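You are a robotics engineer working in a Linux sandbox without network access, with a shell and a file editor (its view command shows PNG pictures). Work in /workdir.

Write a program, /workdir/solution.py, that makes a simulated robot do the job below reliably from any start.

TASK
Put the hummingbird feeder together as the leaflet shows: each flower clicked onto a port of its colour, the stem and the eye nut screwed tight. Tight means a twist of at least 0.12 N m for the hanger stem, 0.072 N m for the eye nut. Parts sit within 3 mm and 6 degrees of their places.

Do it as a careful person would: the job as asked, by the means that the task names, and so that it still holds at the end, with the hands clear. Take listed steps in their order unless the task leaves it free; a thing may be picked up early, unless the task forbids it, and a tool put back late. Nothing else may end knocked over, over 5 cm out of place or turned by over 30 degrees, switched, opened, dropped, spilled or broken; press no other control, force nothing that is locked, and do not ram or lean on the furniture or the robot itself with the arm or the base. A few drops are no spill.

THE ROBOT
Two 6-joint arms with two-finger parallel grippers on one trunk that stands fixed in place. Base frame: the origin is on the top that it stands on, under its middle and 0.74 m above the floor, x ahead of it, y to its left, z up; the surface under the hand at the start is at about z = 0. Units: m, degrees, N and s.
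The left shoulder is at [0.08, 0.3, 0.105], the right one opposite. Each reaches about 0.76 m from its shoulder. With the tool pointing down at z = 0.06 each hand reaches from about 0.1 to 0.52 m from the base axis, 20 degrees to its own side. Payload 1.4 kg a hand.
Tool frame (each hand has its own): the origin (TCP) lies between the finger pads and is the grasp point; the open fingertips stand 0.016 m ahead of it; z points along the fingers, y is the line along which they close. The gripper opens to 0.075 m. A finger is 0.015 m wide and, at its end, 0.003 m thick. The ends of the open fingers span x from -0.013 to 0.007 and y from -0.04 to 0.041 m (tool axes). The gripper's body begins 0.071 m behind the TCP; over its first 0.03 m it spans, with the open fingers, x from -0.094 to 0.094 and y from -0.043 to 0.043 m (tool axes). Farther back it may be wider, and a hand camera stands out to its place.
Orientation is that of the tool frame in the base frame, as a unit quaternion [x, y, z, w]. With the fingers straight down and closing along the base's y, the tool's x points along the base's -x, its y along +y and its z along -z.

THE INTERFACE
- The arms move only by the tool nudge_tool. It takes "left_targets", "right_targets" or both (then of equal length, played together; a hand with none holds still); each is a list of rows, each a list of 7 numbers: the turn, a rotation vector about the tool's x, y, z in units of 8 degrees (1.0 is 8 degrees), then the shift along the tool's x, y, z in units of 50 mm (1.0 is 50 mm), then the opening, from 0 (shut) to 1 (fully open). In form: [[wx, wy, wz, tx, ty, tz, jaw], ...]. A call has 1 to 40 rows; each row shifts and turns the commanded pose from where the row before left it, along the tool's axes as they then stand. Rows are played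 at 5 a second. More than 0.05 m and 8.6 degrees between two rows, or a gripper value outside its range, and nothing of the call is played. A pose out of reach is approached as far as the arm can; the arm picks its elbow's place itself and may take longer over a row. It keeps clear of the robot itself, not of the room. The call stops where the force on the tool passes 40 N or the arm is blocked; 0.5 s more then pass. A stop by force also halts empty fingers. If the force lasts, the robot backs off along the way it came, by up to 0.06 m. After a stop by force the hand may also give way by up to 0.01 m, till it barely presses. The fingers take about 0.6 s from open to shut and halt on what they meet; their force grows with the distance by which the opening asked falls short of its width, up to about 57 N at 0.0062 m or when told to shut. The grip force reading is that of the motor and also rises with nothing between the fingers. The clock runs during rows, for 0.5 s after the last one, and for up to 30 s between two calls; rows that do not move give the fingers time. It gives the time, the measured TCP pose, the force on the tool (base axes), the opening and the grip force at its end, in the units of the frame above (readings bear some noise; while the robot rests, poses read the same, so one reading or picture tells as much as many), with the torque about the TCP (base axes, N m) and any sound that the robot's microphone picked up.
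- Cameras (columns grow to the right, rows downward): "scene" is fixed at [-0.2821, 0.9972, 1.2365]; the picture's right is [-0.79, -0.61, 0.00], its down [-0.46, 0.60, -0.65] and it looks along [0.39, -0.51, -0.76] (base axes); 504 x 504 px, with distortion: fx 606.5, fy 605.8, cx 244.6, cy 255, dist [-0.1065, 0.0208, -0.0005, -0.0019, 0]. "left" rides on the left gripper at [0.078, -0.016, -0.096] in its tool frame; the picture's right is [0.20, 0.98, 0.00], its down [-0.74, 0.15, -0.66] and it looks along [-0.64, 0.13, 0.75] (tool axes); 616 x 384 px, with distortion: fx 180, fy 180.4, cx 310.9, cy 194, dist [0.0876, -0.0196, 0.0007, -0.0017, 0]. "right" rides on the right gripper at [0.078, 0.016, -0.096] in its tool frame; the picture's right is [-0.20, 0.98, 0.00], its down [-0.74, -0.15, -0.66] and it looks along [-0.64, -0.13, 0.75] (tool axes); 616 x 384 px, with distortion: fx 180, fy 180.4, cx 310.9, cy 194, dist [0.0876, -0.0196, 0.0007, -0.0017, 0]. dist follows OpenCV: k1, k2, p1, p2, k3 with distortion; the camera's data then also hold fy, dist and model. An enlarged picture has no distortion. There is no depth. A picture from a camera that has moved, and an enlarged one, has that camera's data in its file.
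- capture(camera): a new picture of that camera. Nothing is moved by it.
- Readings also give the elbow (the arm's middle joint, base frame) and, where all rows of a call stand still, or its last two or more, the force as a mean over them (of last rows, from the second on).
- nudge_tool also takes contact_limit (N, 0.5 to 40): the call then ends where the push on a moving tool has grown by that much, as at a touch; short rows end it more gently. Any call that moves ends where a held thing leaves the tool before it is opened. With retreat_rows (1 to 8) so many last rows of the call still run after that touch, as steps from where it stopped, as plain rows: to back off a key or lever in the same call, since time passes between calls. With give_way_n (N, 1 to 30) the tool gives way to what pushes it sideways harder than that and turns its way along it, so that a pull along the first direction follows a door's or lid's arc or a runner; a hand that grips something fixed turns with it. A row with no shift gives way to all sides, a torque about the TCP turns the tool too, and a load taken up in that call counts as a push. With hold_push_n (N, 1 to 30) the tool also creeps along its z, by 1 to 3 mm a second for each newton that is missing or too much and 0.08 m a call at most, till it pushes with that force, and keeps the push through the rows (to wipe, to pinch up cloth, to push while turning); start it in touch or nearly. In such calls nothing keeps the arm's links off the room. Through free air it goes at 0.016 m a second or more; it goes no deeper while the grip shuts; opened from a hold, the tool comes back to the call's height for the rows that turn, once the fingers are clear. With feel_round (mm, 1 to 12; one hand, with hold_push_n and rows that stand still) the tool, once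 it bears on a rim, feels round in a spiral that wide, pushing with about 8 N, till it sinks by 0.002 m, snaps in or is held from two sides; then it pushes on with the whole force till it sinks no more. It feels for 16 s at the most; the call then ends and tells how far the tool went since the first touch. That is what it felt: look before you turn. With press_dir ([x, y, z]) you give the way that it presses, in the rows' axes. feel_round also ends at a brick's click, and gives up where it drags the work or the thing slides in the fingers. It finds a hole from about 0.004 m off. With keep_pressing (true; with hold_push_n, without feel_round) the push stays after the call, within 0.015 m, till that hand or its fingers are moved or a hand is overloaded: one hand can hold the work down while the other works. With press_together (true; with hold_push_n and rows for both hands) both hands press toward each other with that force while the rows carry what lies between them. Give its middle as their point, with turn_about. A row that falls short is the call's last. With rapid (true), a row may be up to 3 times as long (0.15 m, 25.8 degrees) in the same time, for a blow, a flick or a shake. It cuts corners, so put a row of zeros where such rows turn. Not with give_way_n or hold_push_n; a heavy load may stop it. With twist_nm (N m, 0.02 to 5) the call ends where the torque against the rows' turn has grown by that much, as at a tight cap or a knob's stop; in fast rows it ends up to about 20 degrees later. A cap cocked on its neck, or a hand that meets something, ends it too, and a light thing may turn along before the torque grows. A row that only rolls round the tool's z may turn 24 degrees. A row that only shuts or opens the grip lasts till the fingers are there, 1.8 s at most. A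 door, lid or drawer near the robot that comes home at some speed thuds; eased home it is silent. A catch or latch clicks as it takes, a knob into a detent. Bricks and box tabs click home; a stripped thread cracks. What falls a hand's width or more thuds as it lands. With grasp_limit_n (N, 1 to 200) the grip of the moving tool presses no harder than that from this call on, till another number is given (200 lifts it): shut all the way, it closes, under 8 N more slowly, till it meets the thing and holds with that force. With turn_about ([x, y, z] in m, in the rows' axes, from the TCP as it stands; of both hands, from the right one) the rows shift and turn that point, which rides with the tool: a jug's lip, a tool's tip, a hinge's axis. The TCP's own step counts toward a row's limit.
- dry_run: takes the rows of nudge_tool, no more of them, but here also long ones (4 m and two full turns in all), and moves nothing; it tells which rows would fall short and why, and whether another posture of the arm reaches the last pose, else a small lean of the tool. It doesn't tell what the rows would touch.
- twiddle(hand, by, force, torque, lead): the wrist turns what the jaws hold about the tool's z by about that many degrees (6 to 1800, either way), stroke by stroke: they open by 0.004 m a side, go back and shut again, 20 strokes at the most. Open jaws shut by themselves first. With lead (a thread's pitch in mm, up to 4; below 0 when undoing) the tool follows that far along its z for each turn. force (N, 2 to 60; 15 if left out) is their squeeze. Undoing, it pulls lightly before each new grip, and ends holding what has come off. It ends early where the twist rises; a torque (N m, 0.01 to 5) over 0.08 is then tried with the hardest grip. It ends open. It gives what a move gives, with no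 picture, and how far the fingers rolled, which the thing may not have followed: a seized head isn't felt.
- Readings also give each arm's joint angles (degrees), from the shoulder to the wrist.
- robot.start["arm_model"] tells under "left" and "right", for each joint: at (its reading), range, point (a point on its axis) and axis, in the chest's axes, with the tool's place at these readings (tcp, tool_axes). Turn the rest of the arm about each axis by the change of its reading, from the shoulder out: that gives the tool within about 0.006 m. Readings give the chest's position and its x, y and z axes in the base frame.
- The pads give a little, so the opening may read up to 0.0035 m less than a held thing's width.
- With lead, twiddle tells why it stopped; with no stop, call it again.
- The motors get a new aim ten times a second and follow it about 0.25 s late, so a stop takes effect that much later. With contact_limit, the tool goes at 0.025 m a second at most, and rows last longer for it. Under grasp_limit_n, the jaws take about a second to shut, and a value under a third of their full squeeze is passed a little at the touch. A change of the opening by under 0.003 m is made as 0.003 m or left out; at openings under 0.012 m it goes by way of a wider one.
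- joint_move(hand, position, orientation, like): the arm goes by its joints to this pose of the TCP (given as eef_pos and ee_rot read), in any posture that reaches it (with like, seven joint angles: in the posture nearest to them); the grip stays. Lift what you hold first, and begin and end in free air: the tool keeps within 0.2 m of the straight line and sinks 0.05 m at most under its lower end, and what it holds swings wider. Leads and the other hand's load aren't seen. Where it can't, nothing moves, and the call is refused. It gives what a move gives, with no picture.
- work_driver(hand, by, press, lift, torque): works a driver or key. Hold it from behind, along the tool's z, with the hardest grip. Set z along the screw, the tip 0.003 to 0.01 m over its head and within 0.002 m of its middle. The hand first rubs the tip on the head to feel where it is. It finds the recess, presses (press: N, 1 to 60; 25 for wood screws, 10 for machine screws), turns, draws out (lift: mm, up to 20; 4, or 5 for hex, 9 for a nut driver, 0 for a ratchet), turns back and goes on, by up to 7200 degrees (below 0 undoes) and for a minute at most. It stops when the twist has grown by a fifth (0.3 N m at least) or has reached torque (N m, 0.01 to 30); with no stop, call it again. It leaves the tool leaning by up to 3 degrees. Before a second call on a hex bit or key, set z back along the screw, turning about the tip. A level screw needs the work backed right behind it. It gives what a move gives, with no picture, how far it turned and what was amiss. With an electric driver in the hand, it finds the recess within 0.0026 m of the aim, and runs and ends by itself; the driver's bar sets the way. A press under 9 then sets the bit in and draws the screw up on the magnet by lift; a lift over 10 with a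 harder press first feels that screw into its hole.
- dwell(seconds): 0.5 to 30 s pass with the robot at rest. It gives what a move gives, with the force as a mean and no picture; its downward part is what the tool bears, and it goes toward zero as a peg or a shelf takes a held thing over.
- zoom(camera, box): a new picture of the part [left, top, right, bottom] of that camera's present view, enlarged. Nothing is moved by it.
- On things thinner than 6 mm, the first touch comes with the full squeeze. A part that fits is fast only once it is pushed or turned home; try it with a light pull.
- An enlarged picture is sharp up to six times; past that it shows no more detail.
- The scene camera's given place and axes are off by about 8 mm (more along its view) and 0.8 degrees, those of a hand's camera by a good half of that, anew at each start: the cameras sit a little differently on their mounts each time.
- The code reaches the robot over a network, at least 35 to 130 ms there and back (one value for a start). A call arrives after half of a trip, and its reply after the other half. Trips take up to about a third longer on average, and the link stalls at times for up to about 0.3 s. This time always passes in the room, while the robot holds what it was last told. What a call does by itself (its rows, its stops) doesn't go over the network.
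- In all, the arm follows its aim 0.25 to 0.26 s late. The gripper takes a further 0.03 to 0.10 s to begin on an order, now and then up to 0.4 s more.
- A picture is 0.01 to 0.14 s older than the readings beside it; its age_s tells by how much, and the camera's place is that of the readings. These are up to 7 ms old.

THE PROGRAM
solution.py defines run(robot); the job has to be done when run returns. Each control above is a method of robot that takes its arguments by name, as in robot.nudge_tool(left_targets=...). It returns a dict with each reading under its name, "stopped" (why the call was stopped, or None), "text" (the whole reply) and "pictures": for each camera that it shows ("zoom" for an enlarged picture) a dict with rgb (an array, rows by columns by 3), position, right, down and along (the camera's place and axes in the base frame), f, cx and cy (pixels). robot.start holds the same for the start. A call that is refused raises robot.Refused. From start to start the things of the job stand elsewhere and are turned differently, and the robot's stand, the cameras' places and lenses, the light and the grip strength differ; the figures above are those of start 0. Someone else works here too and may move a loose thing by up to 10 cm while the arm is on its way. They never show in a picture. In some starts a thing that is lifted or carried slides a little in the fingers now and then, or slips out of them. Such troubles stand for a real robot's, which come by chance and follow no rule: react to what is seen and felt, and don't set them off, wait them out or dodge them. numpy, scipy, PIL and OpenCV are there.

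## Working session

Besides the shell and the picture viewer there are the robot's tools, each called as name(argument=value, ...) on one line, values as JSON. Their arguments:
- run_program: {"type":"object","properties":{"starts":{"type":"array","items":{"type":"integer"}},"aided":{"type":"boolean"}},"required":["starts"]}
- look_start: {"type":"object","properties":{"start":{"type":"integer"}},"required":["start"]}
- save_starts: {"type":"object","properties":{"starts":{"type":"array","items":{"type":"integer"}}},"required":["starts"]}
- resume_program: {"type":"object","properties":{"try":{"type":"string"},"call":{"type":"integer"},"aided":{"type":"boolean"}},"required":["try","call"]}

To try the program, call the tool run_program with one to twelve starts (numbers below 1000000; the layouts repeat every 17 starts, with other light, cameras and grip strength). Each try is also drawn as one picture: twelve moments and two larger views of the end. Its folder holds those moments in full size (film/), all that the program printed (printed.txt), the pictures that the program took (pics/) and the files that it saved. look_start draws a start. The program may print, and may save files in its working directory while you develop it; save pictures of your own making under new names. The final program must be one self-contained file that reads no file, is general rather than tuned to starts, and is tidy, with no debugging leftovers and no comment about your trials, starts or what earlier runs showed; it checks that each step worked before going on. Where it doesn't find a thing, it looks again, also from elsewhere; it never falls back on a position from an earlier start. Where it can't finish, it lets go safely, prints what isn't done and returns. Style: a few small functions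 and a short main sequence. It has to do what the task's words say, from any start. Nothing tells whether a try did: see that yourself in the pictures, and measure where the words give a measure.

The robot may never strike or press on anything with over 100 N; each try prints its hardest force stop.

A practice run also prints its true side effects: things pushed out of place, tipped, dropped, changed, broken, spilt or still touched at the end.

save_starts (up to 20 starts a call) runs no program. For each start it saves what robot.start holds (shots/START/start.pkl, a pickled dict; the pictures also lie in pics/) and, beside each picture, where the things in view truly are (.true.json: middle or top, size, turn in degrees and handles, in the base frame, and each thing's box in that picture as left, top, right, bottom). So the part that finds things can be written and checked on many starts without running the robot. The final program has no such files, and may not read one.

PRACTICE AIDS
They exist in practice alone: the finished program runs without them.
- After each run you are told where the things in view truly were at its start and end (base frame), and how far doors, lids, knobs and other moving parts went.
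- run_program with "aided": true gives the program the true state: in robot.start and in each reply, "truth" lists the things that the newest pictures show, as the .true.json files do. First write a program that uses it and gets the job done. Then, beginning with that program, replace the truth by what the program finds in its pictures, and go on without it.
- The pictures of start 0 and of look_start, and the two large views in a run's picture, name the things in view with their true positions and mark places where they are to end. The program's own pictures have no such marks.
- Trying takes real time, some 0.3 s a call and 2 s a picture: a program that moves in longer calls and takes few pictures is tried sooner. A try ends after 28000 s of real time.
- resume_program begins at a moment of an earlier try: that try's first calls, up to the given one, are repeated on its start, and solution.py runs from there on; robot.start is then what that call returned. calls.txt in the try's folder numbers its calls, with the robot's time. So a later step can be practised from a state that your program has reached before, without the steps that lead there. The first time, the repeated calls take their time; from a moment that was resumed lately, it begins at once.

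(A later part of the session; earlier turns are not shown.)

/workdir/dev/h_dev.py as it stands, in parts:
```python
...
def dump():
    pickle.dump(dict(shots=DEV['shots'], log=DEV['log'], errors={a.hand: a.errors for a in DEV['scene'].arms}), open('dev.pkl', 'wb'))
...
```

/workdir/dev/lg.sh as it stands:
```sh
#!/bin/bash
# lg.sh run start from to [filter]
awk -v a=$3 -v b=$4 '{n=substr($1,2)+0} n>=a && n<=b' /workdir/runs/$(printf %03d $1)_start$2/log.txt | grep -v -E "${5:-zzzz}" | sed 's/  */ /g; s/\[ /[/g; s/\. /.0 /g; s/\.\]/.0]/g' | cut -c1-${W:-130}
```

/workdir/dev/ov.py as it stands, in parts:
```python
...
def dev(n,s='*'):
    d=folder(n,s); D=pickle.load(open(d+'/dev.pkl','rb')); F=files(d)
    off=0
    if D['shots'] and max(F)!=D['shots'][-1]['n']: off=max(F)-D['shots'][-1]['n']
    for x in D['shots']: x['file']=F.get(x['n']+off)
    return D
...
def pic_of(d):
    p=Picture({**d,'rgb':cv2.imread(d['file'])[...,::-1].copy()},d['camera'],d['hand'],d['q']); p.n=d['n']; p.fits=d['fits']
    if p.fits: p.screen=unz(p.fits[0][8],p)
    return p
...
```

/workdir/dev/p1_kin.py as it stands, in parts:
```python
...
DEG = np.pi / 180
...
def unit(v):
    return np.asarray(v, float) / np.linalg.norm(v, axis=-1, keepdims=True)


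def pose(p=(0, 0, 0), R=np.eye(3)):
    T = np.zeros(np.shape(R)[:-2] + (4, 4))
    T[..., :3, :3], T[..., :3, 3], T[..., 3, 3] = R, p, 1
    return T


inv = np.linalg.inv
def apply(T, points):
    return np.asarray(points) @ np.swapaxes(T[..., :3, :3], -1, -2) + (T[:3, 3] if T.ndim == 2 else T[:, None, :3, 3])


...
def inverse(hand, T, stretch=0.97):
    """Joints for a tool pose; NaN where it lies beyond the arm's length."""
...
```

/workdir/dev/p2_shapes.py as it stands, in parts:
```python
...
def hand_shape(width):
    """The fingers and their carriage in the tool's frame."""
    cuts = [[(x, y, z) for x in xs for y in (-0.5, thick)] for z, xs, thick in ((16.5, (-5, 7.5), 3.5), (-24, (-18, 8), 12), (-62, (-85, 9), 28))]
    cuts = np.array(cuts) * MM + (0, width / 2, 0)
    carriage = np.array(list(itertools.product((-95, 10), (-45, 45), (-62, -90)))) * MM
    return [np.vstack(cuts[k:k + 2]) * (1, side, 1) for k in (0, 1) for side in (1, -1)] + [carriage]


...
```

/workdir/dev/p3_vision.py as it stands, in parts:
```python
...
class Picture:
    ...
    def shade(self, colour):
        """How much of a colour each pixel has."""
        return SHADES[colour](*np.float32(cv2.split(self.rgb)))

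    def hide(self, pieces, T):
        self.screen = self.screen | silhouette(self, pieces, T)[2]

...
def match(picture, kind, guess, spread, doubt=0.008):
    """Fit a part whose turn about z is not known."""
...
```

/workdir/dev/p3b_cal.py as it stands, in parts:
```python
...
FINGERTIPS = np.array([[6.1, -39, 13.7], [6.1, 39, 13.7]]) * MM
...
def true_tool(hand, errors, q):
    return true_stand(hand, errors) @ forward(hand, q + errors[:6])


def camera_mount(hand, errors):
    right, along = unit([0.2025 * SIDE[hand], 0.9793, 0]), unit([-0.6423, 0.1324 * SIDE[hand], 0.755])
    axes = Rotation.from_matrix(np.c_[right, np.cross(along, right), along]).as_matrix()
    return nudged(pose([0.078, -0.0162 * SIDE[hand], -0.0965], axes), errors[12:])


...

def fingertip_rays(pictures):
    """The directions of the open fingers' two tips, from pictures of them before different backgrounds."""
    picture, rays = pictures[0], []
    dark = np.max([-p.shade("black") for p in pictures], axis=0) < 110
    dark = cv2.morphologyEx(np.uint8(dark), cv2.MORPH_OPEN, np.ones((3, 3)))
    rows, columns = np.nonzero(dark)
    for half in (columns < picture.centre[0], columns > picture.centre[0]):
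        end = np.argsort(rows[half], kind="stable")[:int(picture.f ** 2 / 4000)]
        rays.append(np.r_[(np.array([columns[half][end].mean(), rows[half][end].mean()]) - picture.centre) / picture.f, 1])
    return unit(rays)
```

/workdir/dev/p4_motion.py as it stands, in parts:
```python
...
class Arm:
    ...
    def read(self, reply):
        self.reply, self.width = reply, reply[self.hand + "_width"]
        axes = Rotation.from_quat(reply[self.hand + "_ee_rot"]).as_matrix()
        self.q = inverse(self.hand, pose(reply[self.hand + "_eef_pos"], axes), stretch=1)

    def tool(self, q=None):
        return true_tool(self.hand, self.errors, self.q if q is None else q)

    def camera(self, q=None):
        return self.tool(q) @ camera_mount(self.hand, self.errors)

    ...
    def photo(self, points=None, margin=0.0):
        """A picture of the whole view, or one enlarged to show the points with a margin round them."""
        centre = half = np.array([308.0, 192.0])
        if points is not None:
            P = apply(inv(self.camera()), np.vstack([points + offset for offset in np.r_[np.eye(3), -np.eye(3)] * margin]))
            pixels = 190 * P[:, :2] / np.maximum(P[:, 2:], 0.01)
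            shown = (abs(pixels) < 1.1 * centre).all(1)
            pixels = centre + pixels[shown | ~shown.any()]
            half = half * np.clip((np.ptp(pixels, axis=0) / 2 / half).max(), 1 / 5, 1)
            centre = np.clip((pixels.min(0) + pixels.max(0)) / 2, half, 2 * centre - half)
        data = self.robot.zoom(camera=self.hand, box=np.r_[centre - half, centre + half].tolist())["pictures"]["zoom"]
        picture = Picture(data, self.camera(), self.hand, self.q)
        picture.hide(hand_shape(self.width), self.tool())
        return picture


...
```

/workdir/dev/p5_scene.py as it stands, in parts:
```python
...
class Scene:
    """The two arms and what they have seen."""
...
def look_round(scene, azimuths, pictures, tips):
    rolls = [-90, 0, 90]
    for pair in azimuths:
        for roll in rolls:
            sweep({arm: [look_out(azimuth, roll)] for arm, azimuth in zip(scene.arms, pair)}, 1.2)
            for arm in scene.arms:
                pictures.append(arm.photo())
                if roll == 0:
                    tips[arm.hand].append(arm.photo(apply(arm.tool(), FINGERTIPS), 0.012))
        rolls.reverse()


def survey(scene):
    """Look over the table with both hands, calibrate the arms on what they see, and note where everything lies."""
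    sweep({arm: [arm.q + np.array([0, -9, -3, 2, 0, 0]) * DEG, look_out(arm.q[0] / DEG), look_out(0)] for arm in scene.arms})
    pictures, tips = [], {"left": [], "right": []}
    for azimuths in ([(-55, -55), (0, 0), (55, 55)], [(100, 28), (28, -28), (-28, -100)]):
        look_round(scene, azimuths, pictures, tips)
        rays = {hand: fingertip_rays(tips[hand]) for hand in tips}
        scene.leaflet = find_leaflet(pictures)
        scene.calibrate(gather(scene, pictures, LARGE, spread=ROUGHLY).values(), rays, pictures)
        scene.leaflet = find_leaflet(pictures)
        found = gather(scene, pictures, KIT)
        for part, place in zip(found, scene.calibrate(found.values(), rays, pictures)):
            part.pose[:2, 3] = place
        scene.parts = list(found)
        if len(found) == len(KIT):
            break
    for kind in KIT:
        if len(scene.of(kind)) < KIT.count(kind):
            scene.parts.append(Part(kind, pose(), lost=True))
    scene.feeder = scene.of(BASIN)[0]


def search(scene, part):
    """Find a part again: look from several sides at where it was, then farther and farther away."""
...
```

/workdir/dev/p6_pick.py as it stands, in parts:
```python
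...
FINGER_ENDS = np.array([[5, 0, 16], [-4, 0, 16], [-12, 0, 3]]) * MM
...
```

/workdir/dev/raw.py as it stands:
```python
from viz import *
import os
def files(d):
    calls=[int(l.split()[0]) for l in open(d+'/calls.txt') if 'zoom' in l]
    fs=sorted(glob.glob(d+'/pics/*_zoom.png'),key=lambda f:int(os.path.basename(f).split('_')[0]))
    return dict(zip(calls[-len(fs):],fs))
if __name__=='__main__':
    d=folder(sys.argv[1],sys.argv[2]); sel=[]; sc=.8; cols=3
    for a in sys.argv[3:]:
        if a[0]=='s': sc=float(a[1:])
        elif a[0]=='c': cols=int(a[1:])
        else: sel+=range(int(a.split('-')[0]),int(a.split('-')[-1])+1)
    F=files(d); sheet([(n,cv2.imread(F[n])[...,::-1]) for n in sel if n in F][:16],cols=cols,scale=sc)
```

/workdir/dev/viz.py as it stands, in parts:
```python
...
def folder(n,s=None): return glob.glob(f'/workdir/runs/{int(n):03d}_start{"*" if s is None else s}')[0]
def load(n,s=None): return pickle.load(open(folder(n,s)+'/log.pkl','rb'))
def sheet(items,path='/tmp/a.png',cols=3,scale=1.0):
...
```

View /tmp/a.png

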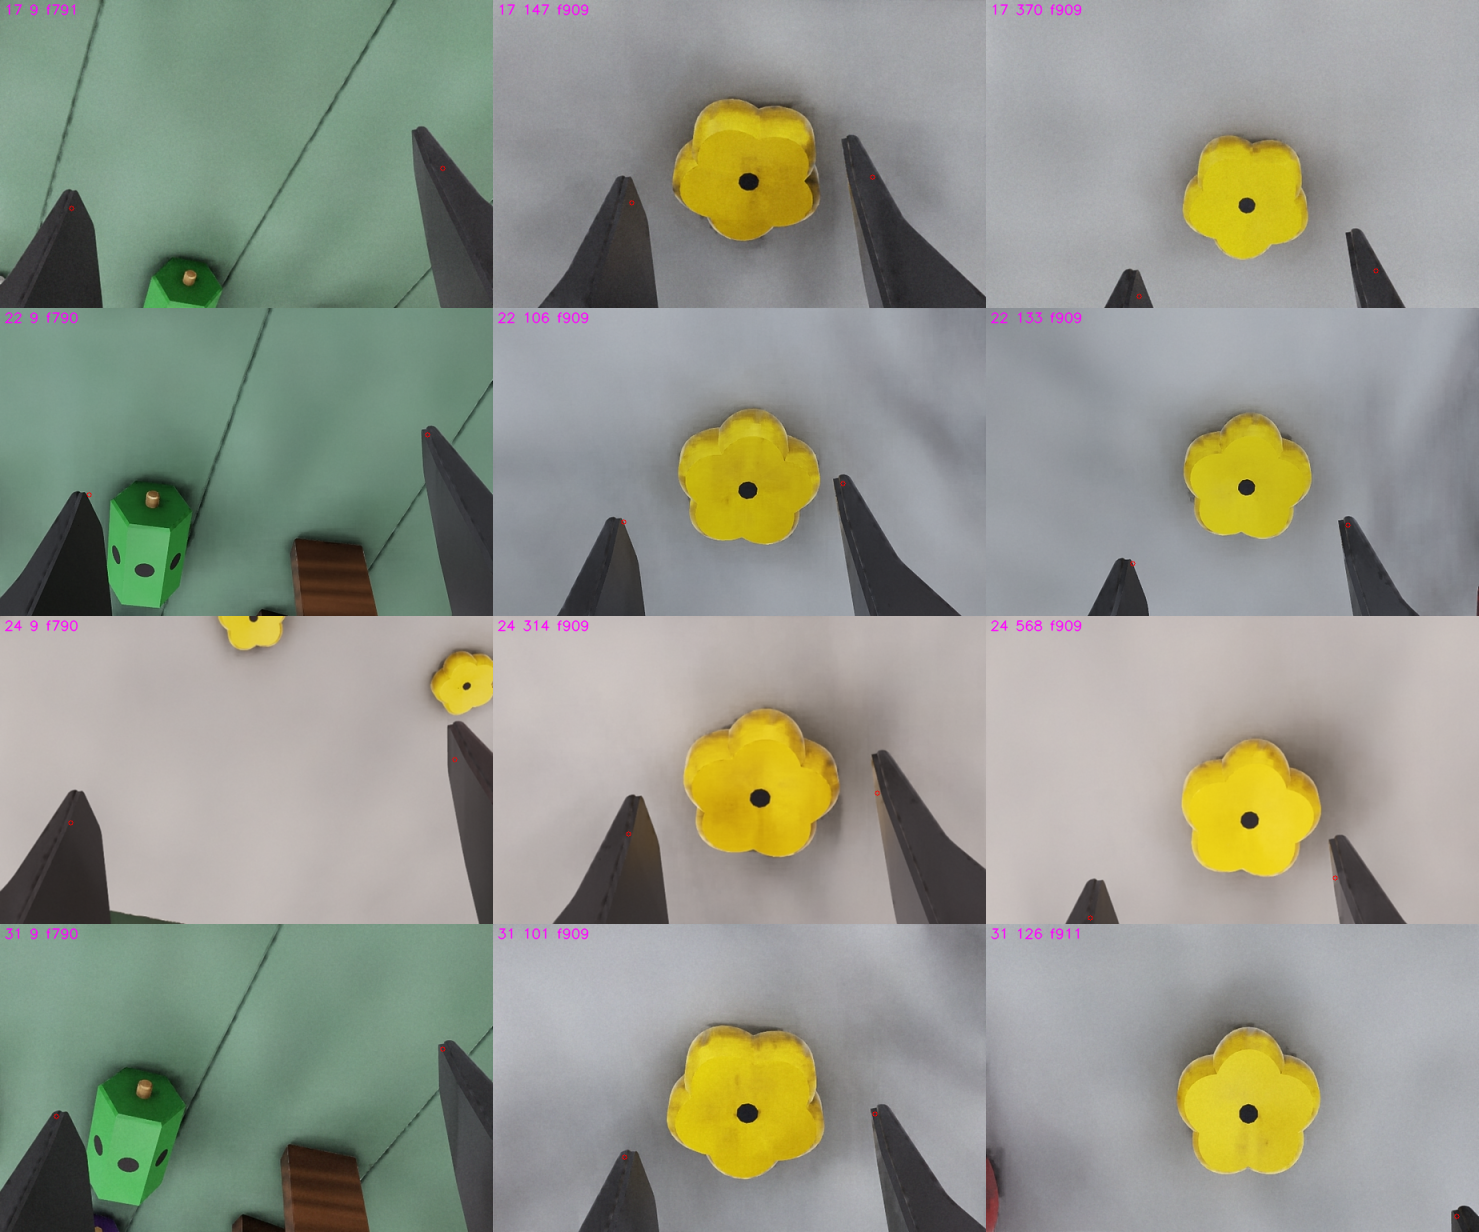

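```bash
cd /workdir/dev; cat > t32.py <<'E'
from ov import *
out=[]
for s in (17,18,20,22,24,25):
    D=dev(23,s); E=D['errors']
    for h in ('right','left'):
      tips=[x for x in D['shots'][:50] if x['hand']==h and not x['fits'] and x['f']>250][:3]
      for x in tips:
        p=pic_of(x); out.append(('%d %d f%.0f %.0f %.0f'%(s,x['n'],x['f'],x['cx'],x['cy']),p.rgb))
sheet(out,cols=6,scale=.42)
E
python3 t32.py
```

```text
(no output)
```

View /tmp/a.png

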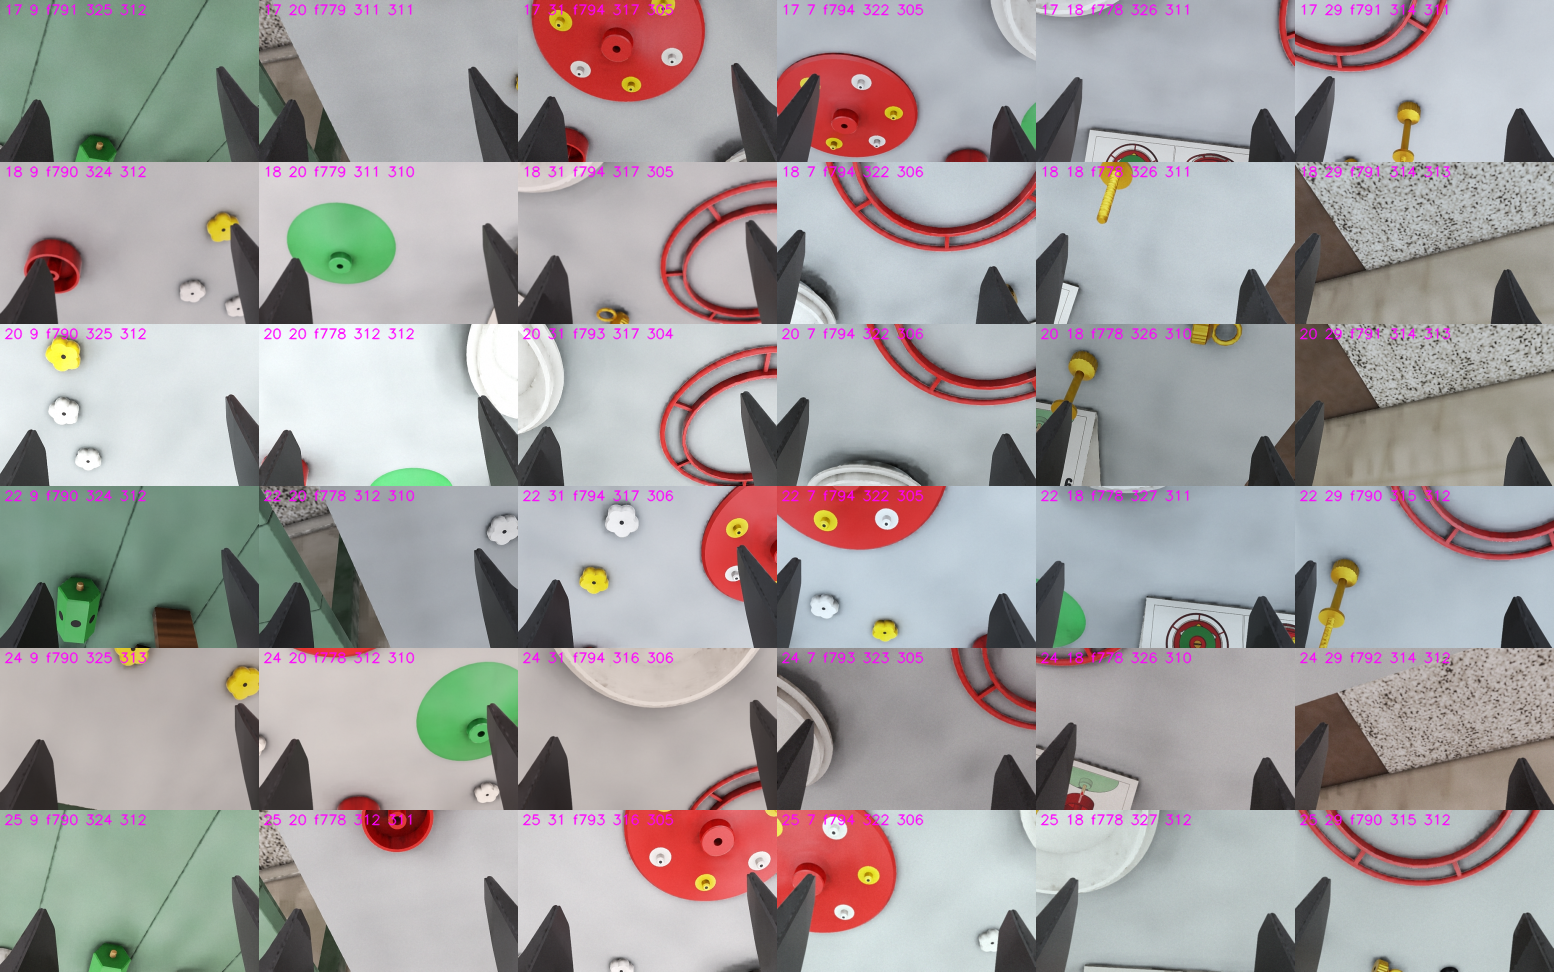

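```bash
cd /workdir/dev; cat t8.py; cat old.py; cat > t33.py <<'E'
from ov import *
out=[]
for s in (17,24,25,22):
    D=dev(23,s); E=D['errors']
    for h in ('right','left'):
      x=[x for x in D['shots'][:50] if x['hand']==h and not x['fits'] and x['f']>250][2 if h=='right' else 0]
      p=pic_of(x); g=-p.shade('black'); dark=cv2.morphologyEx(np.uint8(g<110),cv2.MORPH_OPEN,np.ones((3,3)))
      r,c=np.nonzero(dark)
      for half in (c<200,c>420):
        k=np.argmin(r[half]+1000*(r[half]<120)); out.append(('%d %s'%(s,h),cv2.getRectSubPix(np.uint8(np.clip(p.rgb*1.3,0,255)),(70,70),(float(c[half][k]),float(r[half][k]+20)))))
sheet(out,cols=4,scale=4)
E
python3 t33.py
```

```text
from t2 import *
import dv
class Fake:
    def __init__(s,L): s.start=L[0]['r']
for s in map(int,sys.argv[2:]):
    tr=truth(s); t0=time.time(); L=load(sys.argv[1],s); scene=Scene(Fake(L))
    def sweep(*a,**k): pass
    def look_round(scene,az,pictures,tips):
        if pictures: return
        for e in L:
            if 'pic' in e and abs(e['q'][0])<80*DEG:
                arm=scene.left if e['hand']=='left' else scene.right; arm.read(e['r']); p=Picture(e['pic'],arm.camera(),arm.hand,arm.q)
                (tips[arm.hand] if e['tag']=='tips' else pictures).append(p)
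    dv.sweep,dv.look_round=sweep,look_round
    try: survey(scene)
    except Failed as e: print('FAILED',e)
    D=[]
    for p in scene.parts:
        c=apply(p.pose,[.0065,0,0]) if p.kind is NUT else p.place
        cand=[t for t in tr if NAME.get(t['name']) is p.kind]
        t=min(cand,key=lambda t:apart(t['centre'],c)) if cand else None
        D.append((c[:2]-t['centre'][:2])*1e3 if t else [np.nan]*2)
        if t and p.kind.period in(60,120,360): print(p.kind.name,'yaw',round(wrapped(heading(p.pose[:,0])/DEG-t['yaw'],p.kind.period)),end='; ')
    D=np.array(D); m=np.nanmedian(D,0); t=[t for t in tr if t['name']=='leaflet'][0]
    print('\n',s,'t %.0f'%(time.time()-t0),len(D),'mean',m,' '.join('%s:%.0f'%(p.kind.name[:4],np.linalg.norm(d-m)) for p,d in zip(scene.parts,D)),'leaf',(apply(scene.leaflet,[.0965,0,0])[:2]-t['centre'][:2])*1e3-m,round(heading(scene.leaflet[:,0])/DEG-t['yaw']-90))
import resource; print(resource.getrusage(0).ru_maxrss/1024)
# pictures of run 021 rebuilt from their json files
from dv import *
from raw import files
d=folder(21,10); F=files(d)
def ck(k):
    st=pickle.load(open(d+f'/ck_{k}.pkl','rb')); K={k.name:k for k in KIT}
    parts=[]
    for x in st['parts']:
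        p=Part(None,None); vars(p).update(x); p.kind=K[x['kind']] if isinstance(x['kind'],str) else Kind(*x['kind']); parts.append(p)
    return st,parts,parts[st['feeder']]
ERR={a['hand']:a['errors'] for a in ck(0)[0]['arms']}
GIVEN={h:None for h in SIDE}
def given(hand):
    s=pickle.load(open('/workdir/shots/10/start.pkl','rb'))
    return inv(pose(s[hand+'_eef_pos'],Rotation.from_quat(s[hand+'_ee_rot']).as_matrix()))@campose(s['pictures'][hand])
def oldpic(n,hand,width):
    j=json.load(open(F[n][:-3]+'json')); q=inverse(hand,campose(j)@inv(given(hand)),1); tool=true_tool(hand,ERR[hand],q)
    p=Picture({**j,'rgb':cv2.imread(F[n])[...,::-1].copy()},tool@camera_mount(hand,ERR[hand]),hand,q); p.hide(hand_shape(width),tool); p.tool=tool; return p
```

View /tmp/a.png

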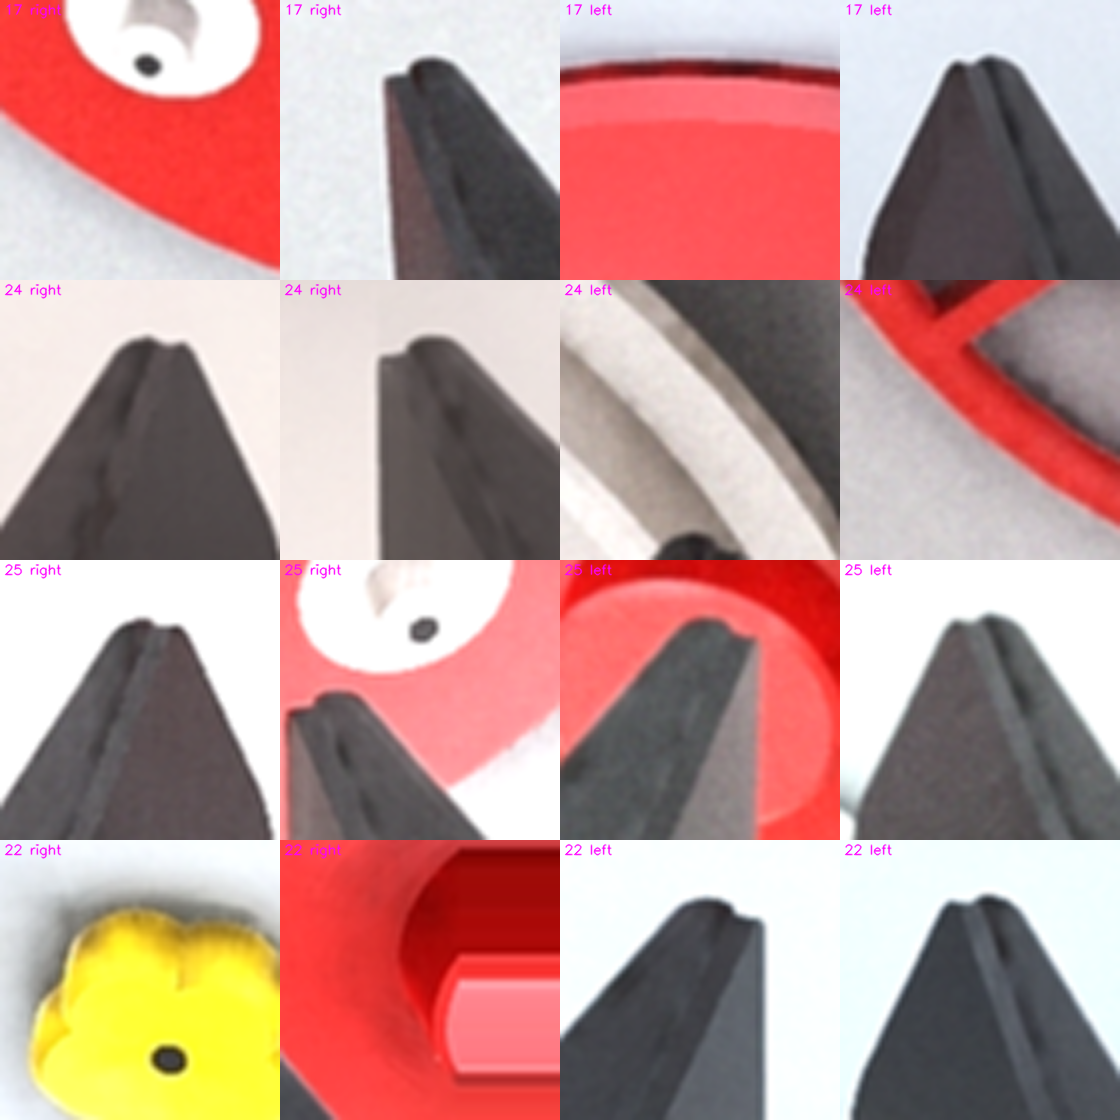

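```bash
cd /workdir/dev; python3 - <<'E'
s=open('p3b_cal.py').read()
a=s.index('def fingertip_rays')
s=s[:a]+'''def fingertip_rays(pictures):
    """The directions of the open fingers' two tips, from pictures of them before different backgrounds."""
    picture, rays = pictures[0], []
    light = np.max([-p.shade("black") for p in pictures], axis=0)
    dark = light < np.dot(np.percentile(light, (3, 50)), (0.6, 0.4))
    _, labels, stats, _ = cv2.connectedComponentsWithStats(cv2.morphologyEx(np.uint8(dark), cv2.MORPH_OPEN, np.ones((3, 3))))
    for finger in sorted(1 + np.argsort(stats[1:, cv2.CC_STAT_AREA])[-2:], key=lambda k: stats[k, cv2.CC_STAT_LEFT]):
        end = np.argwhere(labels == finger)[:int(picture.f ** 2 / 4000), ::-1]
        rays.append(np.r_[(end.mean(0) - picture.centre) / picture.f, 1])
    return unit(rays)
'''
open('p3b_cal.py','w').write(s)
s=open('p4_motion.py').read()
s=s.replace("P = apply(inv(self.camera()), np.vstack([points + offset for offset in np.r_[np.eye(3), -np.eye(3)] * margin]))",
"P = np.vstack([apply(inv(self.camera()), points) + offset for offset in np.r_[np.eye(3), -np.eye(3)] * margin])")
open('p4_motion.py','w').write(s)
s=open('p5_scene.py').read()
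s=s.replace("rays = {hand: fingertip_rays(tips[hand]) for hand in tips}","rays = {hand: fingertip_rays(tips[hand][-3:]) for hand in tips}")
s=s.replace("arm.photo(apply(arm.tool(), FINGERTIPS), 0.012)","arm.photo(apply(arm.tool(), FINGERTIPS), 0.018)")
open('p5_scene.py','w').write(s)
E
cat > t34.py <<'E'
from ov import *
import dv
class Fake:
    def __init__(s,L): s.start=L[0]['r']
def resurvey(n,s):
    D=dev(n,s); scene=Scene(Fake(D['log'])); n0=pickle.load(open(folder(n,s)+'/ck_0.pkl','rb'))['calls']
    sh=[x for x in D['shots'] if x['n']<=n0]; state=[0]
    def look_round(scene,az,pictures,tips):
        for x in sh[state[0]:state[0]+24]:
            arm=scene.left if x['hand']=='left' else scene.right; p=pic_of(x); p.camera=arm.camera(x['q'])
            if x['f']>250:
                T=tips[x['hand']]
                if len(T)%3:
                    o=T[-1]; k=o.f/p.f; p.rgb=cv2.warpAffine(p.rgb,np.c_[np.eye(2)*k,o.centre-k*p.centre],(616,384),borderMode=cv2.BORDER_REPLICATE); p.f,p.centre=o.f,o.centre
                T.append(p)
            else: p.hide(hand_shape(.075),arm.tool(x['q'])); pictures.append(p)
        state[0]+=24
    dv.sweep,dv.look_round=(lambda *a,**k:None),look_round
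    survey(scene); return scene,D
if __name__=='__main__':
  for s in map(int,sys.argv[1:]):
    scene,D=resurvey(23,s); E={a.hand:a.errors for a in scene.arms}; pickle.dump(E,open(f'/tmp/E{s}.pkl','wb'))
    print(s,[(h,np.round(E[h][12:15]*1e3,1),np.round(E[h][15:]/DEG,2)) for h in E],flush=True)
E
(python3 t34.py 17 18 19 20 21 22 > /tmp/o1 2>&1 & python3 t34.py 23 24 25 28 30 31 > /tmp/o2 2>&1; wait); cat /tmp/o1 /tmp/o2
cat > t35.py <<'E'
from ov import *
for s in (17,18,19,20,21,22,23,24,25,28,30,31):
    D=dev(23,s); L=D['log']; E=pickle.load(open(f'/tmp/E{s}.pkl','rb'))
    txt=open(folder(23,s)+'/log.txt').read().split('\n')
    picks=sorted({(int(l[1:].split()[0]),l) for l in txt if 'picked' in l and 'flower' in l}); row=[]
    for n,l in picks[:9]:
        hand='right' if 'right' in l else 'left'
        sh=[x for x in D['shots'] if x['n']<n][-1]; e=[e for e in L if e['n']==sh['n']+1][0]; r=e['r']
        q=inverse(hand,pose(r[hand+'_eef_pos'],Rotation.from_quat(r[hand+'_ee_rot']).as_matrix()),1); T=true_tool(hand,E[hand],q)
        F=true_tool(hand,E[hand],sh['q'])@camera_mount(hand,E[hand])@inv(sh['camera'])@sh['fits'][0][2]
        row.append('%s%s%s %.1f/%.1f'%(hand[0],l.split()[3][0],l.split()[-1],apply(T,FINGER_ENDS)[:,2].min()*1e3,F[2,3]*1e3))
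    print(s,' | '.join(row))
E
python3 t35.py
```

```text
Traceback (most recent call last):
  File "/workdir/dev/t34.py", line 22, in <module>
    scene,D=resurvey(23,s); E={a.hand:a.errors for a in scene.arms}; pickle.dump(E,open(f'/tmp/E{s}.pkl','wb'))
            ~~~~~~~~^^^^^^
  File "/workdir/dev/t34.py", line 19, in resurvey
    survey(scene); return scene,D
    ~~~~~~^^^^^^^
  File "<string>", line 104, in survey
  File "<string>", line 70, in fingertip_rays
ValueError: setting an array element with a sequence. The requested array has an inhomogeneous shape after 1 dimensions. The detected shape was (3,) + inhomogeneous part.
Traceback (most recent call last):
  File "/workdir/dev/t34.py", line 22, in <module>
    scene,D=resurvey(23,s); E={a.hand:a.errors for a in scene.arms}; pickle.dump(E,open(f'/tmp/E{s}.pkl','wb'))
            ~~~~~~~~^^^^^^
  File "/workdir/dev/t34.py", line 19, in resurvey
    survey(scene); return scene,D
    ~~~~~~^^^^^^^
  File "<string>", line 104, in survey
  File "<string>", line 70, in fingertip_rays
ValueError: setting an array element with a sequence. The requested array has an inhomogeneous shape after 1 dimensions. The detected shape was (3,) + inhomogeneous part.Traceback (most recent call last):
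  File "/workdir/dev/t35.py", line 3, in <module>
    D=dev(23,s); L=D['log']; E=pickle.load(open(f'/tmp/E{s}.pkl','rb'))
                                           ~~~~^^^^^^^^^^^^^^^^^^^^^^^
FileNotFoundError: [Errno 2] No such file or directory: '/tmp/E17.pkl'
```

```bash
cd /workdir/dev; sed -i 's/(616,384),borderMode/tuple(map(int,o.size)),borderMode/' t34.py; sed -i 's/box=np.r_\[centre - half, centre + half\].tolist()/box=np.r_[centre - half, centre + half].round().tolist()/' p4_motion.py
(python3 t34.py 17 18 19 20 21 22 > /tmp/o1 2>&1 & python3 t34.py 23 24 25 28 30 31 > /tmp/o2 2>&1; wait); cat /tmp/o1 /tmp/o2; python3 t35.py
```

```text
17 [('left', array([ 3.7, -0.5,  0.3]), array([-0.31, -0.27, -0.05])), ('right', array([ 1.5,  3.1, -5.7]), array([-0.28, -0.09,  0.03]))]
18 [('left', array([2.9, 4.6, 0.5]), array([ 0.02, -0.33, -0.95])), ('right', array([-1.6, -1.3, -0.1]), array([-0.11, -0.59, -0.13]))]
19 [('left', array([-0. ,  0.5,  0.9]), array([ 0.37, -0.26,  0.4 ])), ('right', array([ 6.8,  1.9, -2.1]), array([-0.4 , -0.53, -0.11]))]
20 [('left', array([0.6, 3. , 7. ]), array([ 0.25, -0.47, -0.31])), ('right', array([-1.5,  1.7,  4.6]), array([-0.05, -0.43, -0.02]))]
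21 [('left', array([-0.2, -3.5, -3.9]), array([-0.13, -0.19, -0.32])), ('right', array([1.7, 5.5, 7.5]), array([-0.29, -0.84,  0.11]))]
22 [('left', array([-2.3,  3.9,  8.4]), array([-0.44,  0.11, -0.39])), ('right', array([ 1.2,  1.2, -5.5]), array([-0.2 , -0.53,  0.28]))]
23 [('left', array([ 9.2, -1.7, -6.3]), array([0.04, 0.1 , 0.24])), ('right', array([-6.9,  1.8,  5.5]), array([-0.11, -0.08,  0.09]))]
24 [('left', array([-0.1,  1.9,  4.6]), array([ 0.27, -0.07, -0.16])), ('right', array([-6.3, -3.7,  0.3]), array([-0.51,  0.14, -0.29]))]
25 [('left', array([-4.1, -0.1,  4.5]), array([-0.37,  0.2 , -0.33])), ('right', array([-1.5, -1.2,  0. ]), array([ 0.29, -0.09, -0.28]))]
28 [('left', array([ 3.9, -2.1, -0.7]), array([ 0.09, -0.33,  0.15])), ('right', array([ 4.6,  0.7, -7.9]), array([-0.19, -0.08, -0.13]))]
30 [('left', array([ 1.7, -2.3, -3.9]), array([ 0.31, -0.49,  0.1 ])), ('right', array([-3.1, -1.2,  1.7]), array([0.29, 0.26, 0.2 ]))]
31 [('left', array([-5.1, -1.6, -1.6]), array([-0.18, -0.26,  0.04])), ('right', array([-6.7, -1.9,  3.9]), array([-0.79,  0.33, -0.33]))]
17 ry1 0.2/0.3 | ry1 1.3/2.1 | ry1 -0.1/0.5 | ry1 0.2/0.5 | ry1 0.2/0.6 | ry0 0.2/0.7
18 ry0 0.6/1.1 | ry0 1.3/2.5 | ry31 3.7/3.5 | ry1 0.3/1.1 | rw23 3.5/5.6 | rw16 2.4/5.4 | rw24 3.1/5.4 | rw0 0.5/4.2
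19 ry0 1.4/1.9 | ry1 1.1/1.4 | ry0 0.6/2.2 | lw1 1.5/3.1 | rw9 2.5/5.9 | rw24 1.6/4.4
20 ry0 0.5/1.2 | ry1 -0.3/-0.3 | ry33 3.6/4.6 | ry1 -0.5/-0.4 | rw1 0.2/3.8 | rw0 -0.8/2.0 | rw1 -0.5/2.2 | rw32 2.6/4.0 | rw32 2.7/2.8
21 ry16 2.6/3.3 | ry0 1.8/2.6 | ry16 3.1/4.4 | rw0 0.9/2.6 | rw0 1.6/4.5 | rw32 4.0/4.9 | rw0 0.1/3.0
22 ry0 0.1/0.5 | ry0 0.2/-0.9 | ry0 0.1/-1.2 | ry0 -0.0/-0.2 | ry0 -0.2/-0.8 | ry0 0.0/-0.5
23 ry40 2.3/1.2
24 ry0 0.1/1.8 | ry0 0.2/1.3 | ry0 0.7/1.7 | ry0 0.4/1.0 | ry0 0.6/1.0 | ry0 0.5/0.9
25 ry1 -0.3/-0.4 | ry40 3.4/2.5
28 ry1 0.4/0.1 | ry1 1.0/1.1 | ry1 0.5/1.0 | ry15 2.3/4.1 | ry16 1.9/2.2 | rw1 1.1/5.3 | rw1 1.4/4.3 | rw1 1.2/5.4
30 ry0 1.6/-0.6 | ry1 2.4/3.2 | ry8 2.6/4.2 | rw8 1.1/4.9 | rw1 0.1/3.3 | rw1 1.0/4.9 | rw16 2.3/6.3
31 ry1 0.2/-0.3 | ry0 0.5/-0.2
```

```bash
cd /workdir/dev; cat > taps.py <<'E'
import sys,re,numpy as np,glob
num=lambda t:[float(v) for v in re.findall(r'-?\d+\.?\d*',t)]
n=int(sys.argv[1]); pat=sys.argv[2]
for d in sorted(glob.glob(f'/workdir/runs/{n:03d}_start*')):
    s=d.split('start')[1]
    if sys.argv[3:] and s not in sys.argv[3:]: continue
    cur=None
    for l in open(d+'/log.txt'):
        m=re.match(r'\[(\d+) (\d+)s\] (.*)',l)
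        if not m: continue
        x=m[3]
        if x.startswith('held'): held=num(x.split('width')[1])[:4]
        if x.startswith('picked'): cur=[s,m[1],x.split()[1][0]+re.search(r' (l|r)\w+ \[',x)[1]+x.split()[-1],'g%s'%held[1:]] if re.search(pat,x) else None; k=0
        if cur is None: continue
        if x.startswith('tap'):
            v=num(x); k+=1
            if k<=7: cur.append('| %.1f,%.1f z%.1f'%tuple(v[:3]))
        if x.startswith('press') and k<=7: cur.append('%.1f'%num(x)[3])
        if x.startswith(('CK','FAILED')): print(*cur,'n=%d'%k,'OK' if x[0]=='C' else x[8:40]); cur=None
E
python3 taps.py 23 flower 19 21 28 30 31 18
```

```text
18 153 yr0 g[0.6, 0.8, 19.1] | -0.1,0.5 z10.5 9.7 | -0.1,0.5 z10.9 9.9 | 0.1,-1.0 z10.7 9.9 | 1.7,1.5 z10.3 9.1 | -1.0,0.2 z10.2 9.3 | 2.4,-0.9 z10.4 9.6 | -1.0,1.9 z10.6 9.4 n=12 OK
18 307 yr0 g[3.3, 0.9, 18.0] | -0.4,0.1 z6.0 2.4 -1.5 n=1 OK
18 345 yr31 g[5.1, 1.6, 18.5] | 6.6,0.2 z9.2 5.3 | 1.1,-0.2 z9.2 5.8 | 9.4,-1.8 z9.4 7.3 | 6.4,0.6 z9.5 7.7 | 6.3,-1.4 z9.3 7.6 | 6.0,-1.2 z9.2 7.5 | 5.4,3.4 z9.0 5.2 n=16 the yellow flower does not go on
18 733 yr1 g[-2.2, 1.0, 17.8] | 0.3,0.7 z7.4 -0.5 n=1 OK
18 766 wr23 g[-1.5, 1.0, 20.7] | -0.7,-3.0 z10.4 3.7 n=1 OK
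18 804 wr16 g[2.7, 1.1, 18.7] | 1.6,0.2 z8.9 8.0 | -1.0,0.3 z9.1 8.0 | 0.8,-1.2 z9.1 7.9 | 0.9,1.0 z9.1 7.9 | -2.1,-0.6 z8.8 7.9 | 1.8,-1.0 z8.9 7.5 | -1.0,2.7 z9.0 7.6 n=10 OK
18 964 wr24 g[5.3, 1.3, 20.3] | -0.1,-0.4 z8.7 7.4 | -0.6,0.6 z8.4 7.2 | 0.8,-1.3 z8.7 7.7 | 1.5,1.8 z8.7 7.5 | -0.5,-0.5 z9.0 8.0 | 2.6,-0.8 z8.9 7.5 | -0.3,2.1 z9.0 7.7 n=16 the white flower does not go on
18 1201 wr0 g[2.4, 1.0, 16.5] | 0.0,-0.2 z8.3 6.9 | 0.3,1.0 z6.2 -0.3 n=2 OK
19 126 yr0 g[3.4, 0.8, 18.2] | -0.4,-0.2 z5.4 -1.4 n=1 OK
19 152 yr1 g[-1.3, 0.9, 18.0] | -0.4,-0.6 z8.8 7.6 | -1.2,1.1 z7.6 3.8 -1.1 n=2 OK
19 188 yr0 g[1.4, 0.8, 18.4] | 0.8,0.6 z8.1 7.0 | -1.0,1.0 z7.8 4.9 | -0.4,-0.7 z8.4 7.0 | 1.2,1.7 z8.2 6.9 | -0.7,0.8 z6.3 -0.6 n=5 OK
19 294 wl1 g[-2.5, 0.4, 17.3] | 0.1,-0.2 z10.3 9.7 | -1.3,1.6 z8.4 2.0 n=2 OK
19 357 wr9 g[-1.0, 1.1, 18.4] | 0.7,0.7 z6.3 2.2 -2.3 n=1 OK
19 384 wr24 g[3.6, 1.0, 19.8] | 0.3,3.3 z6.4 5.6 | -0.7,0.6 z5.8 2.1 -2.7 n=2 OK
21 104 yr16 g[3.8, 0.7, 18.8] | 0.3,-0.1 z6.0 2.7 -1.8 n=1 OK
21 131 yr0 g[0.9, 0.7, 17.7] | -0.1,-0.3 z5.4 2.8 -2.6 n=1 OK
21 158 yr16 g[5.5, 0.8, 19.2] | -1.0,0.5 z6.8 4.1 -2.0 n=1 OK
21 184 wr0 g[1.1, 0.9, 17.7] | -0.3,0.3 z6.7 4.0 -0.8 n=1 OK
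21 211 wr0 g[2.7, 0.5, 22.2] | -0.8,-0.1 z6.9 2.3 -3.0 n=1 OK
21 251 wr32 g[6.9, 1.2, 16.9] | 3.7,-0.1 z7.9 6.5 | -1.2,0.7 z7.8 6.2 | 3.3,-2.0 z8.6 7.1 | 5.4,0.5 z8.8 7.2 | 2.6,-0.7 z8.5 7.2 | 6.2,-1.6 z8.7 7.1 | 2.5,1.2 z8.3 6.9 n=16 the white flower does not go on
21 481 wr0 g[-1.9, 0.7, 16.6] | -0.5,0.3 z5.8 2.0 -2.7 n=1 OK
28 124 yr1 g[2.4, 0.8, 18.7] | -0.4,-0.2 z6.8 3.1 -2.3 n=1 OK
28 151 yr1 g[-1.7, 0.9, 17.4] | -0.7,-0.8 z10.5 8.9 | -0.5,0.8 z10.3 8.9 | -0.5,-1.1 z10.2 9.0 | 1.5,1.7 z10.1 8.9 | -1.7,-0.0 z10.0 8.4 | 2.4,-0.7 z10.3 8.8 | -1.5,1.6 z12.4 10.9 n=11 out of the right arm's reach
28 331 yr1 g[-4.2, 0.7, 18.9] | -0.5,0.1 z4.0 0.5 -4.2 n=1 OK
28 358 yr15 g[4.0, 1.1, 16.7] | -0.6,0.1 z10.4 8.8 | -1.6,-0.7 z10.2 8.8 | -0.1,-1.5 z10.1 8.6 | 0.7,0.9 z9.9 8.3 | -1.8,-0.6 z10.2 8.6 | 2.1,-1.3 z10.4 8.6 | 0.2,2.0 z10.3 8.6 n=16 the yellow flower does not go on
28 684 yr16 g[0.8, 0.7, 19.7] | -0.5,-0.1 z6.1 2.7 -0.0 -5.7 n=1 OK
28 712 wr1 g[0.8, 1.0, 15.9] | -0.6,-0.6 z6.4 3.7 -1.0 n=1 OK
28 739 wr1 g[-2.8, 1.1, 18.1] | -0.3,0.1 z6.1 2.3 -2.6 n=1 OK
28 773 wr1 g[5.4, 0.8, 18.8] | -0.1,0.5 z5.9 3.5 -3.1 n=1 OK
30 113 yr0 g[2.8, 1.2, 16.9] | -0.0,-0.3 z5.5 2.3 -2.6 n=1 OK
30 142 yr1 g[0.5, 0.9, 18.2] | -0.2,0.0 z5.0 0.7 -5.1 n=1 OK
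30 169 yr8 g[3.0, 1.0, 17.4] | 0.9,-1.1 z5.7 2.0 -3.6 n=1 OK
30 205 wr8 g[2.4, 0.7, 21.6] | -0.3,0.1 z4.6 3.6 2.9 0.4 -2.9 n=1 the flower does not click on
30 244 wr1 g[-1.2, 1.1, 18.3] | 0.1,-0.1 z4.9 2.0 -3.1 n=1 OK
30 269 wr1 g[0.8, 1.1, 17.2] | 0.1,0.3 z4.1 1.1 -4.5 n=1 OK
30 310 wr16 g[1.8, 0.8, 21.0] | 0.3,-0.4 z5.2 2.2 -3.3 n=1 OK
31 108 yr1 g[-2.4, 0.9, 17.2] | 0.2,0.1 z4.7 1.2 -3.1 n=1 OK
31 135 yr0 g[2.0, 0.8, 18.1] | 0.5,0.6 z4.8 1.9 -3.9 n=1 OK
```

```bash
cd /workdir/dev; W=150 ./lg.sh 23 28 143 186 ; echo ...; W=150 ./lg.sh 23 28 280 316 'held'
```

```text
[144 192s] look yellow flower True [242.4 -546.5 1.2] tilt [-0.0 0.0]
[151 200s] held 1.00 width 26.4 [-1.7 0.9 17.4] tilt [0.1 -0.1]
[151 200s] picked yellow flower right [242.3 -546.3] lean 1
[152 207s] travel right [67.0 33.0 -21.0 -17.0 -0.0 -25.0] lean 1
[153 207s] held 1.00 width 26.4 [0.8 1.3 17.5] tilt [-1.4 0.4]
[153 207s] look basin True [239.4 20.9 1.5] tilt [-0.6 -0.3]
[153 207s] bring right [67.0 33.0 -20.0 -18.0 -1.0 -25.0] lean 1 w 26.4
[155 208s] held 1.00 width 26.4 [0.8 1.3 17.5] tilt [0.1 -0.3]
[155 208s] look basin True [241.0 19.4 3.1] tilt [-0.4 -0.3]
[157 211s] creep [1.8 1.3 16.6] tilt [0.8 -1.3] F [-2.3, -4.7, -1.9]
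[158 211s] held 1.00 width 26.4 [0.8 1.2 17.5] tilt [0.8 -1.3]
[158 211s] look basin True [240.7 20.3 1.6] tilt [-0.3 -0.3]
[159 213s] creep [2.4 1.6 11.6] tilt [1.0 -0.9] F [-1.3, -2.4, 0.8]
[160 214s] creep [1.3 2.8 11.6] tilt [1.5 -1.2] F [-1.8, -3.5, -0.8]
[162 216s] held 1.00 width 26.4 [0.8 1.3 17.5] tilt [1.1 -0.4]
[162 216s] look basin True [241.3 18.6 2.9] tilt [-0.5 -0.1]
[164 218s] creep [-0.1 -2.5 14.2] tilt [0.3 -0.2] F [0.8, -0.2, 1.4]
[165 218s] held 1.00 width 26.4 [0.8 1.3 17.5] tilt [-0.1 -0.2]
[165 218s] look basin True [238.9 20.8 2.0 ] tilt [-0.4 -0.2]
[166 220s] creep [-1.1 -2.2 11.0 ] tilt [0.4 0.1] F [-0.9, -2.8, 0.6]
[167 221s] creep [-0.4 -1.8 10.6] tilt [0.2 0.3] F [-0.2, -1.3, 2.6]
[169 223s] held 1.00 width 26.4 [0.8 1.3 17.5] tilt [0.1 -2.1]
[169 223s] look basin True [241.2 20.1 2.7] tilt [-0.4 -0.3]
[171 226s] creep [0.6 -1.8 15.5] tilt [0.3 -0.6] F [1.2, 0.5, 1.4]
[172 226s] held 1.00 width 26.4 [0.8 1.2 17.5] tilt [0.1 -0.8]
[172 226s] look basin True [240.7 19.9 1.6] tilt [-0.3 -0.3]
[173 228s] creep [-0.6 -1.4 11.0 ] tilt [0.6 -0.3] F [-0.3, -0.4, 4.1]
[174 229s] creep [-0.6 -1.3 10.9] tilt [0.6 -0.0 ] F [-1.3, -1.9, 3.8]
[174 229s] aligned [0.0 0.0] [-0.6 -1.3 10.9] tilt [0.6 -0.0 ] F [-1.3, -1.9, 3.8]
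[175 231s] tap [-0.7 -0.8 10.5] tilt [0.4 -0.3] F [2.7, 2.9, 12.1]
[176 232s] press 9 [-1.4 -0.9 8.9] tilt [0.3 -0.6] F [1.6, 0.3, 18.9]
[177 234s] click False [-1.1 -0.6 10.0 ] tilt [0.2 -0.7] F [2.1, 1.6, 11.6]
[180 237s] held 1.00 width 26.4 [0.8 1.3 17.5] tilt [0.9 -1.3]
[180 237s] look basin True [240.9 20.2 2.9] tilt [-0.3 -0.3]
[182 240s] creep [-0.2 0.6 14.7] tilt [-0.6 -1.0 ] F [2.9, 6.0, 0.4]
[183 240s] held 1.00 width 26.4 [0.7 1.2 17.5] tilt [-0.6 -1.5]
[183 240s] look basin True [239.6 21.4 3.1] tilt [-0.5 -0.2]
[184 242s] creep [0.7 -0.3 12.5] tilt [-0.7 -0.7] F [2.8, 5.6, 0.9]
[185 243s] creep [-0.3 0.4 10.8] tilt [-0.4 -0.5] F [2.4, 4.3, 1.7]
[185 243s] aligned [-0.6 0.5] [-0.3 0.4 10.8] tilt [-0.4 -0.5] F [2.4, 4.3, 1.7]
[186 244s] tap [-0.5 0.8 10.3] tilt [-0.8 -0.6] F [3.6, 4.8, 4.4]
...
[280 358s] creep [2.1 -0.3 13.5] tilt [0.4 -0.2] F [-0.9, -1.4, 1.3]
[281 358s] look basin True [239.2 23.4 1.8] tilt [-0.1 0.1]
[282 360s] creep [3.0 1.1 13.5] tilt [0.2 -0.3] F [1.3, -0.3, 2.7]
[283 361s] creep [3.0 1.1 13.2] tilt [0.1 -0.3] F [1.6, -0.3, 6.7]
[283 361s] aligned [2.1 0.8] [3.0 1.1 13.2] tilt [0.1 -0.3] F [1.6, -0.3, 6.7]
[284 363s] tap [2.9 1.3 12.9] tilt [-0.5 -0.8] F [2.8, -0.3, 11.2]
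[285 364s] press 9 [1.1 1.3 11.6] tilt [-0.4 -0.8] F [2.9, -0.8, 18.7]
[286 366s] click False [2.7 1.2 12.8] tilt [-0.8 -1.0 ] F [1.4, -1.8, 10.1]
[289 369s] look basin True [241.4 22.4 3.0 ] tilt [-0.3 -0.1]
[291 372s] creep [-0.6 0.0 16.5] tilt [0.3 -1.3] F [1.4, 4.7, 0.5]
[292 372s] look basin True [241.5 22.6 2.6] tilt [-0.3 0.1]
[293 373s] creep [-1.8 -1.5 13.5] tilt [0.3 -1.4] F [1.4, 4.0, 1.4]
[294 374s] creep [-1.8 -1.5 13.3] tilt [-0.2 -1.8] F [1.3, 4.2, 3.7]
[296 376s] look basin True [240.4 22.5 1.9] tilt [-0.0 0.0]
[298 379s] creep [-2.3 0.2 15.0 ] tilt [-0.4 -0.8] F [2.8, 5.0, 0.8]
[299 379s] look basin True [239.6 23.6 2.7] tilt [-0.3 -0.1]
[300 380s] creep [-1.8 1.5 13.3] tilt [-0.3 -0.5] F [3.0, 3.1, 1.9]
[301 382s] creep [-1.8 1.5 13.2] tilt [-0.8 -0.5] F [2.9, 4.0, 2.7]
[301 382s] aligned [-2.2 0.9] [-1.8 1.5 13.2] tilt [-0.8 -0.5] F [2.9, 4.0, 2.7]
[302 384s] tap [-1.8 1.8 12.8] tilt [-1.4 -1.3] F [1.9, 0.3, 6.3]
[303 385s] press 9 [-3.8 1.5 11.0 ] tilt [-1.3 -1.3] F [1.7, 0.5, 14.4]
[304 387s] click False [-1.8 2.0 12.4] tilt [-1.6 -1.6] F [2.2, 0.4, 5.4]
[307 390s] look basin True [240.8 23.0 2.0 ] tilt [-0.1 0.0 ]
[309 392s] creep [1.1 -2.8 15.6] tilt [0.3 -0.4] F [-1.2, -1.5, 0.7]
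[310 392s] look basin True [239.2 23.6 1.7] tilt [-0.1 0.0 ]
[311 394s] creep [1.6 -2.5 14.9] tilt [0.3 -0.4] F [1.1, -0.7, 2.1]
[312 395s] creep [1.3 -2.6 13.2] tilt [0.1 -0.0 ] F [2.5, -0.4, 5.9]
[312 395s] aligned [1.1 -2.3] [1.3 -2.6 13.2] tilt [0.1 -0.0 ] F [2.5, -0.4, 5.9]
[313 397s] tap [1.2 -2.3 12.4] tilt [-0.6 -0.8] F [2.0, -0.5, 13.3]
[314 398s] press 9 [-0.7 -2.5 11.1] tilt [-0.5 -0.9] F [2.3, -1.8, 19.4]
[315 400s] click False [1.0 -2.5 12.1] tilt [-0.9 -1.2] F [1.0, -5.5, 8.9]
[315 400s] FAILED: out of the right arm's reach
[316 405s] travel right [1.0 14.0 17.0 -35.0 -1.0 2.0] lean 1
```

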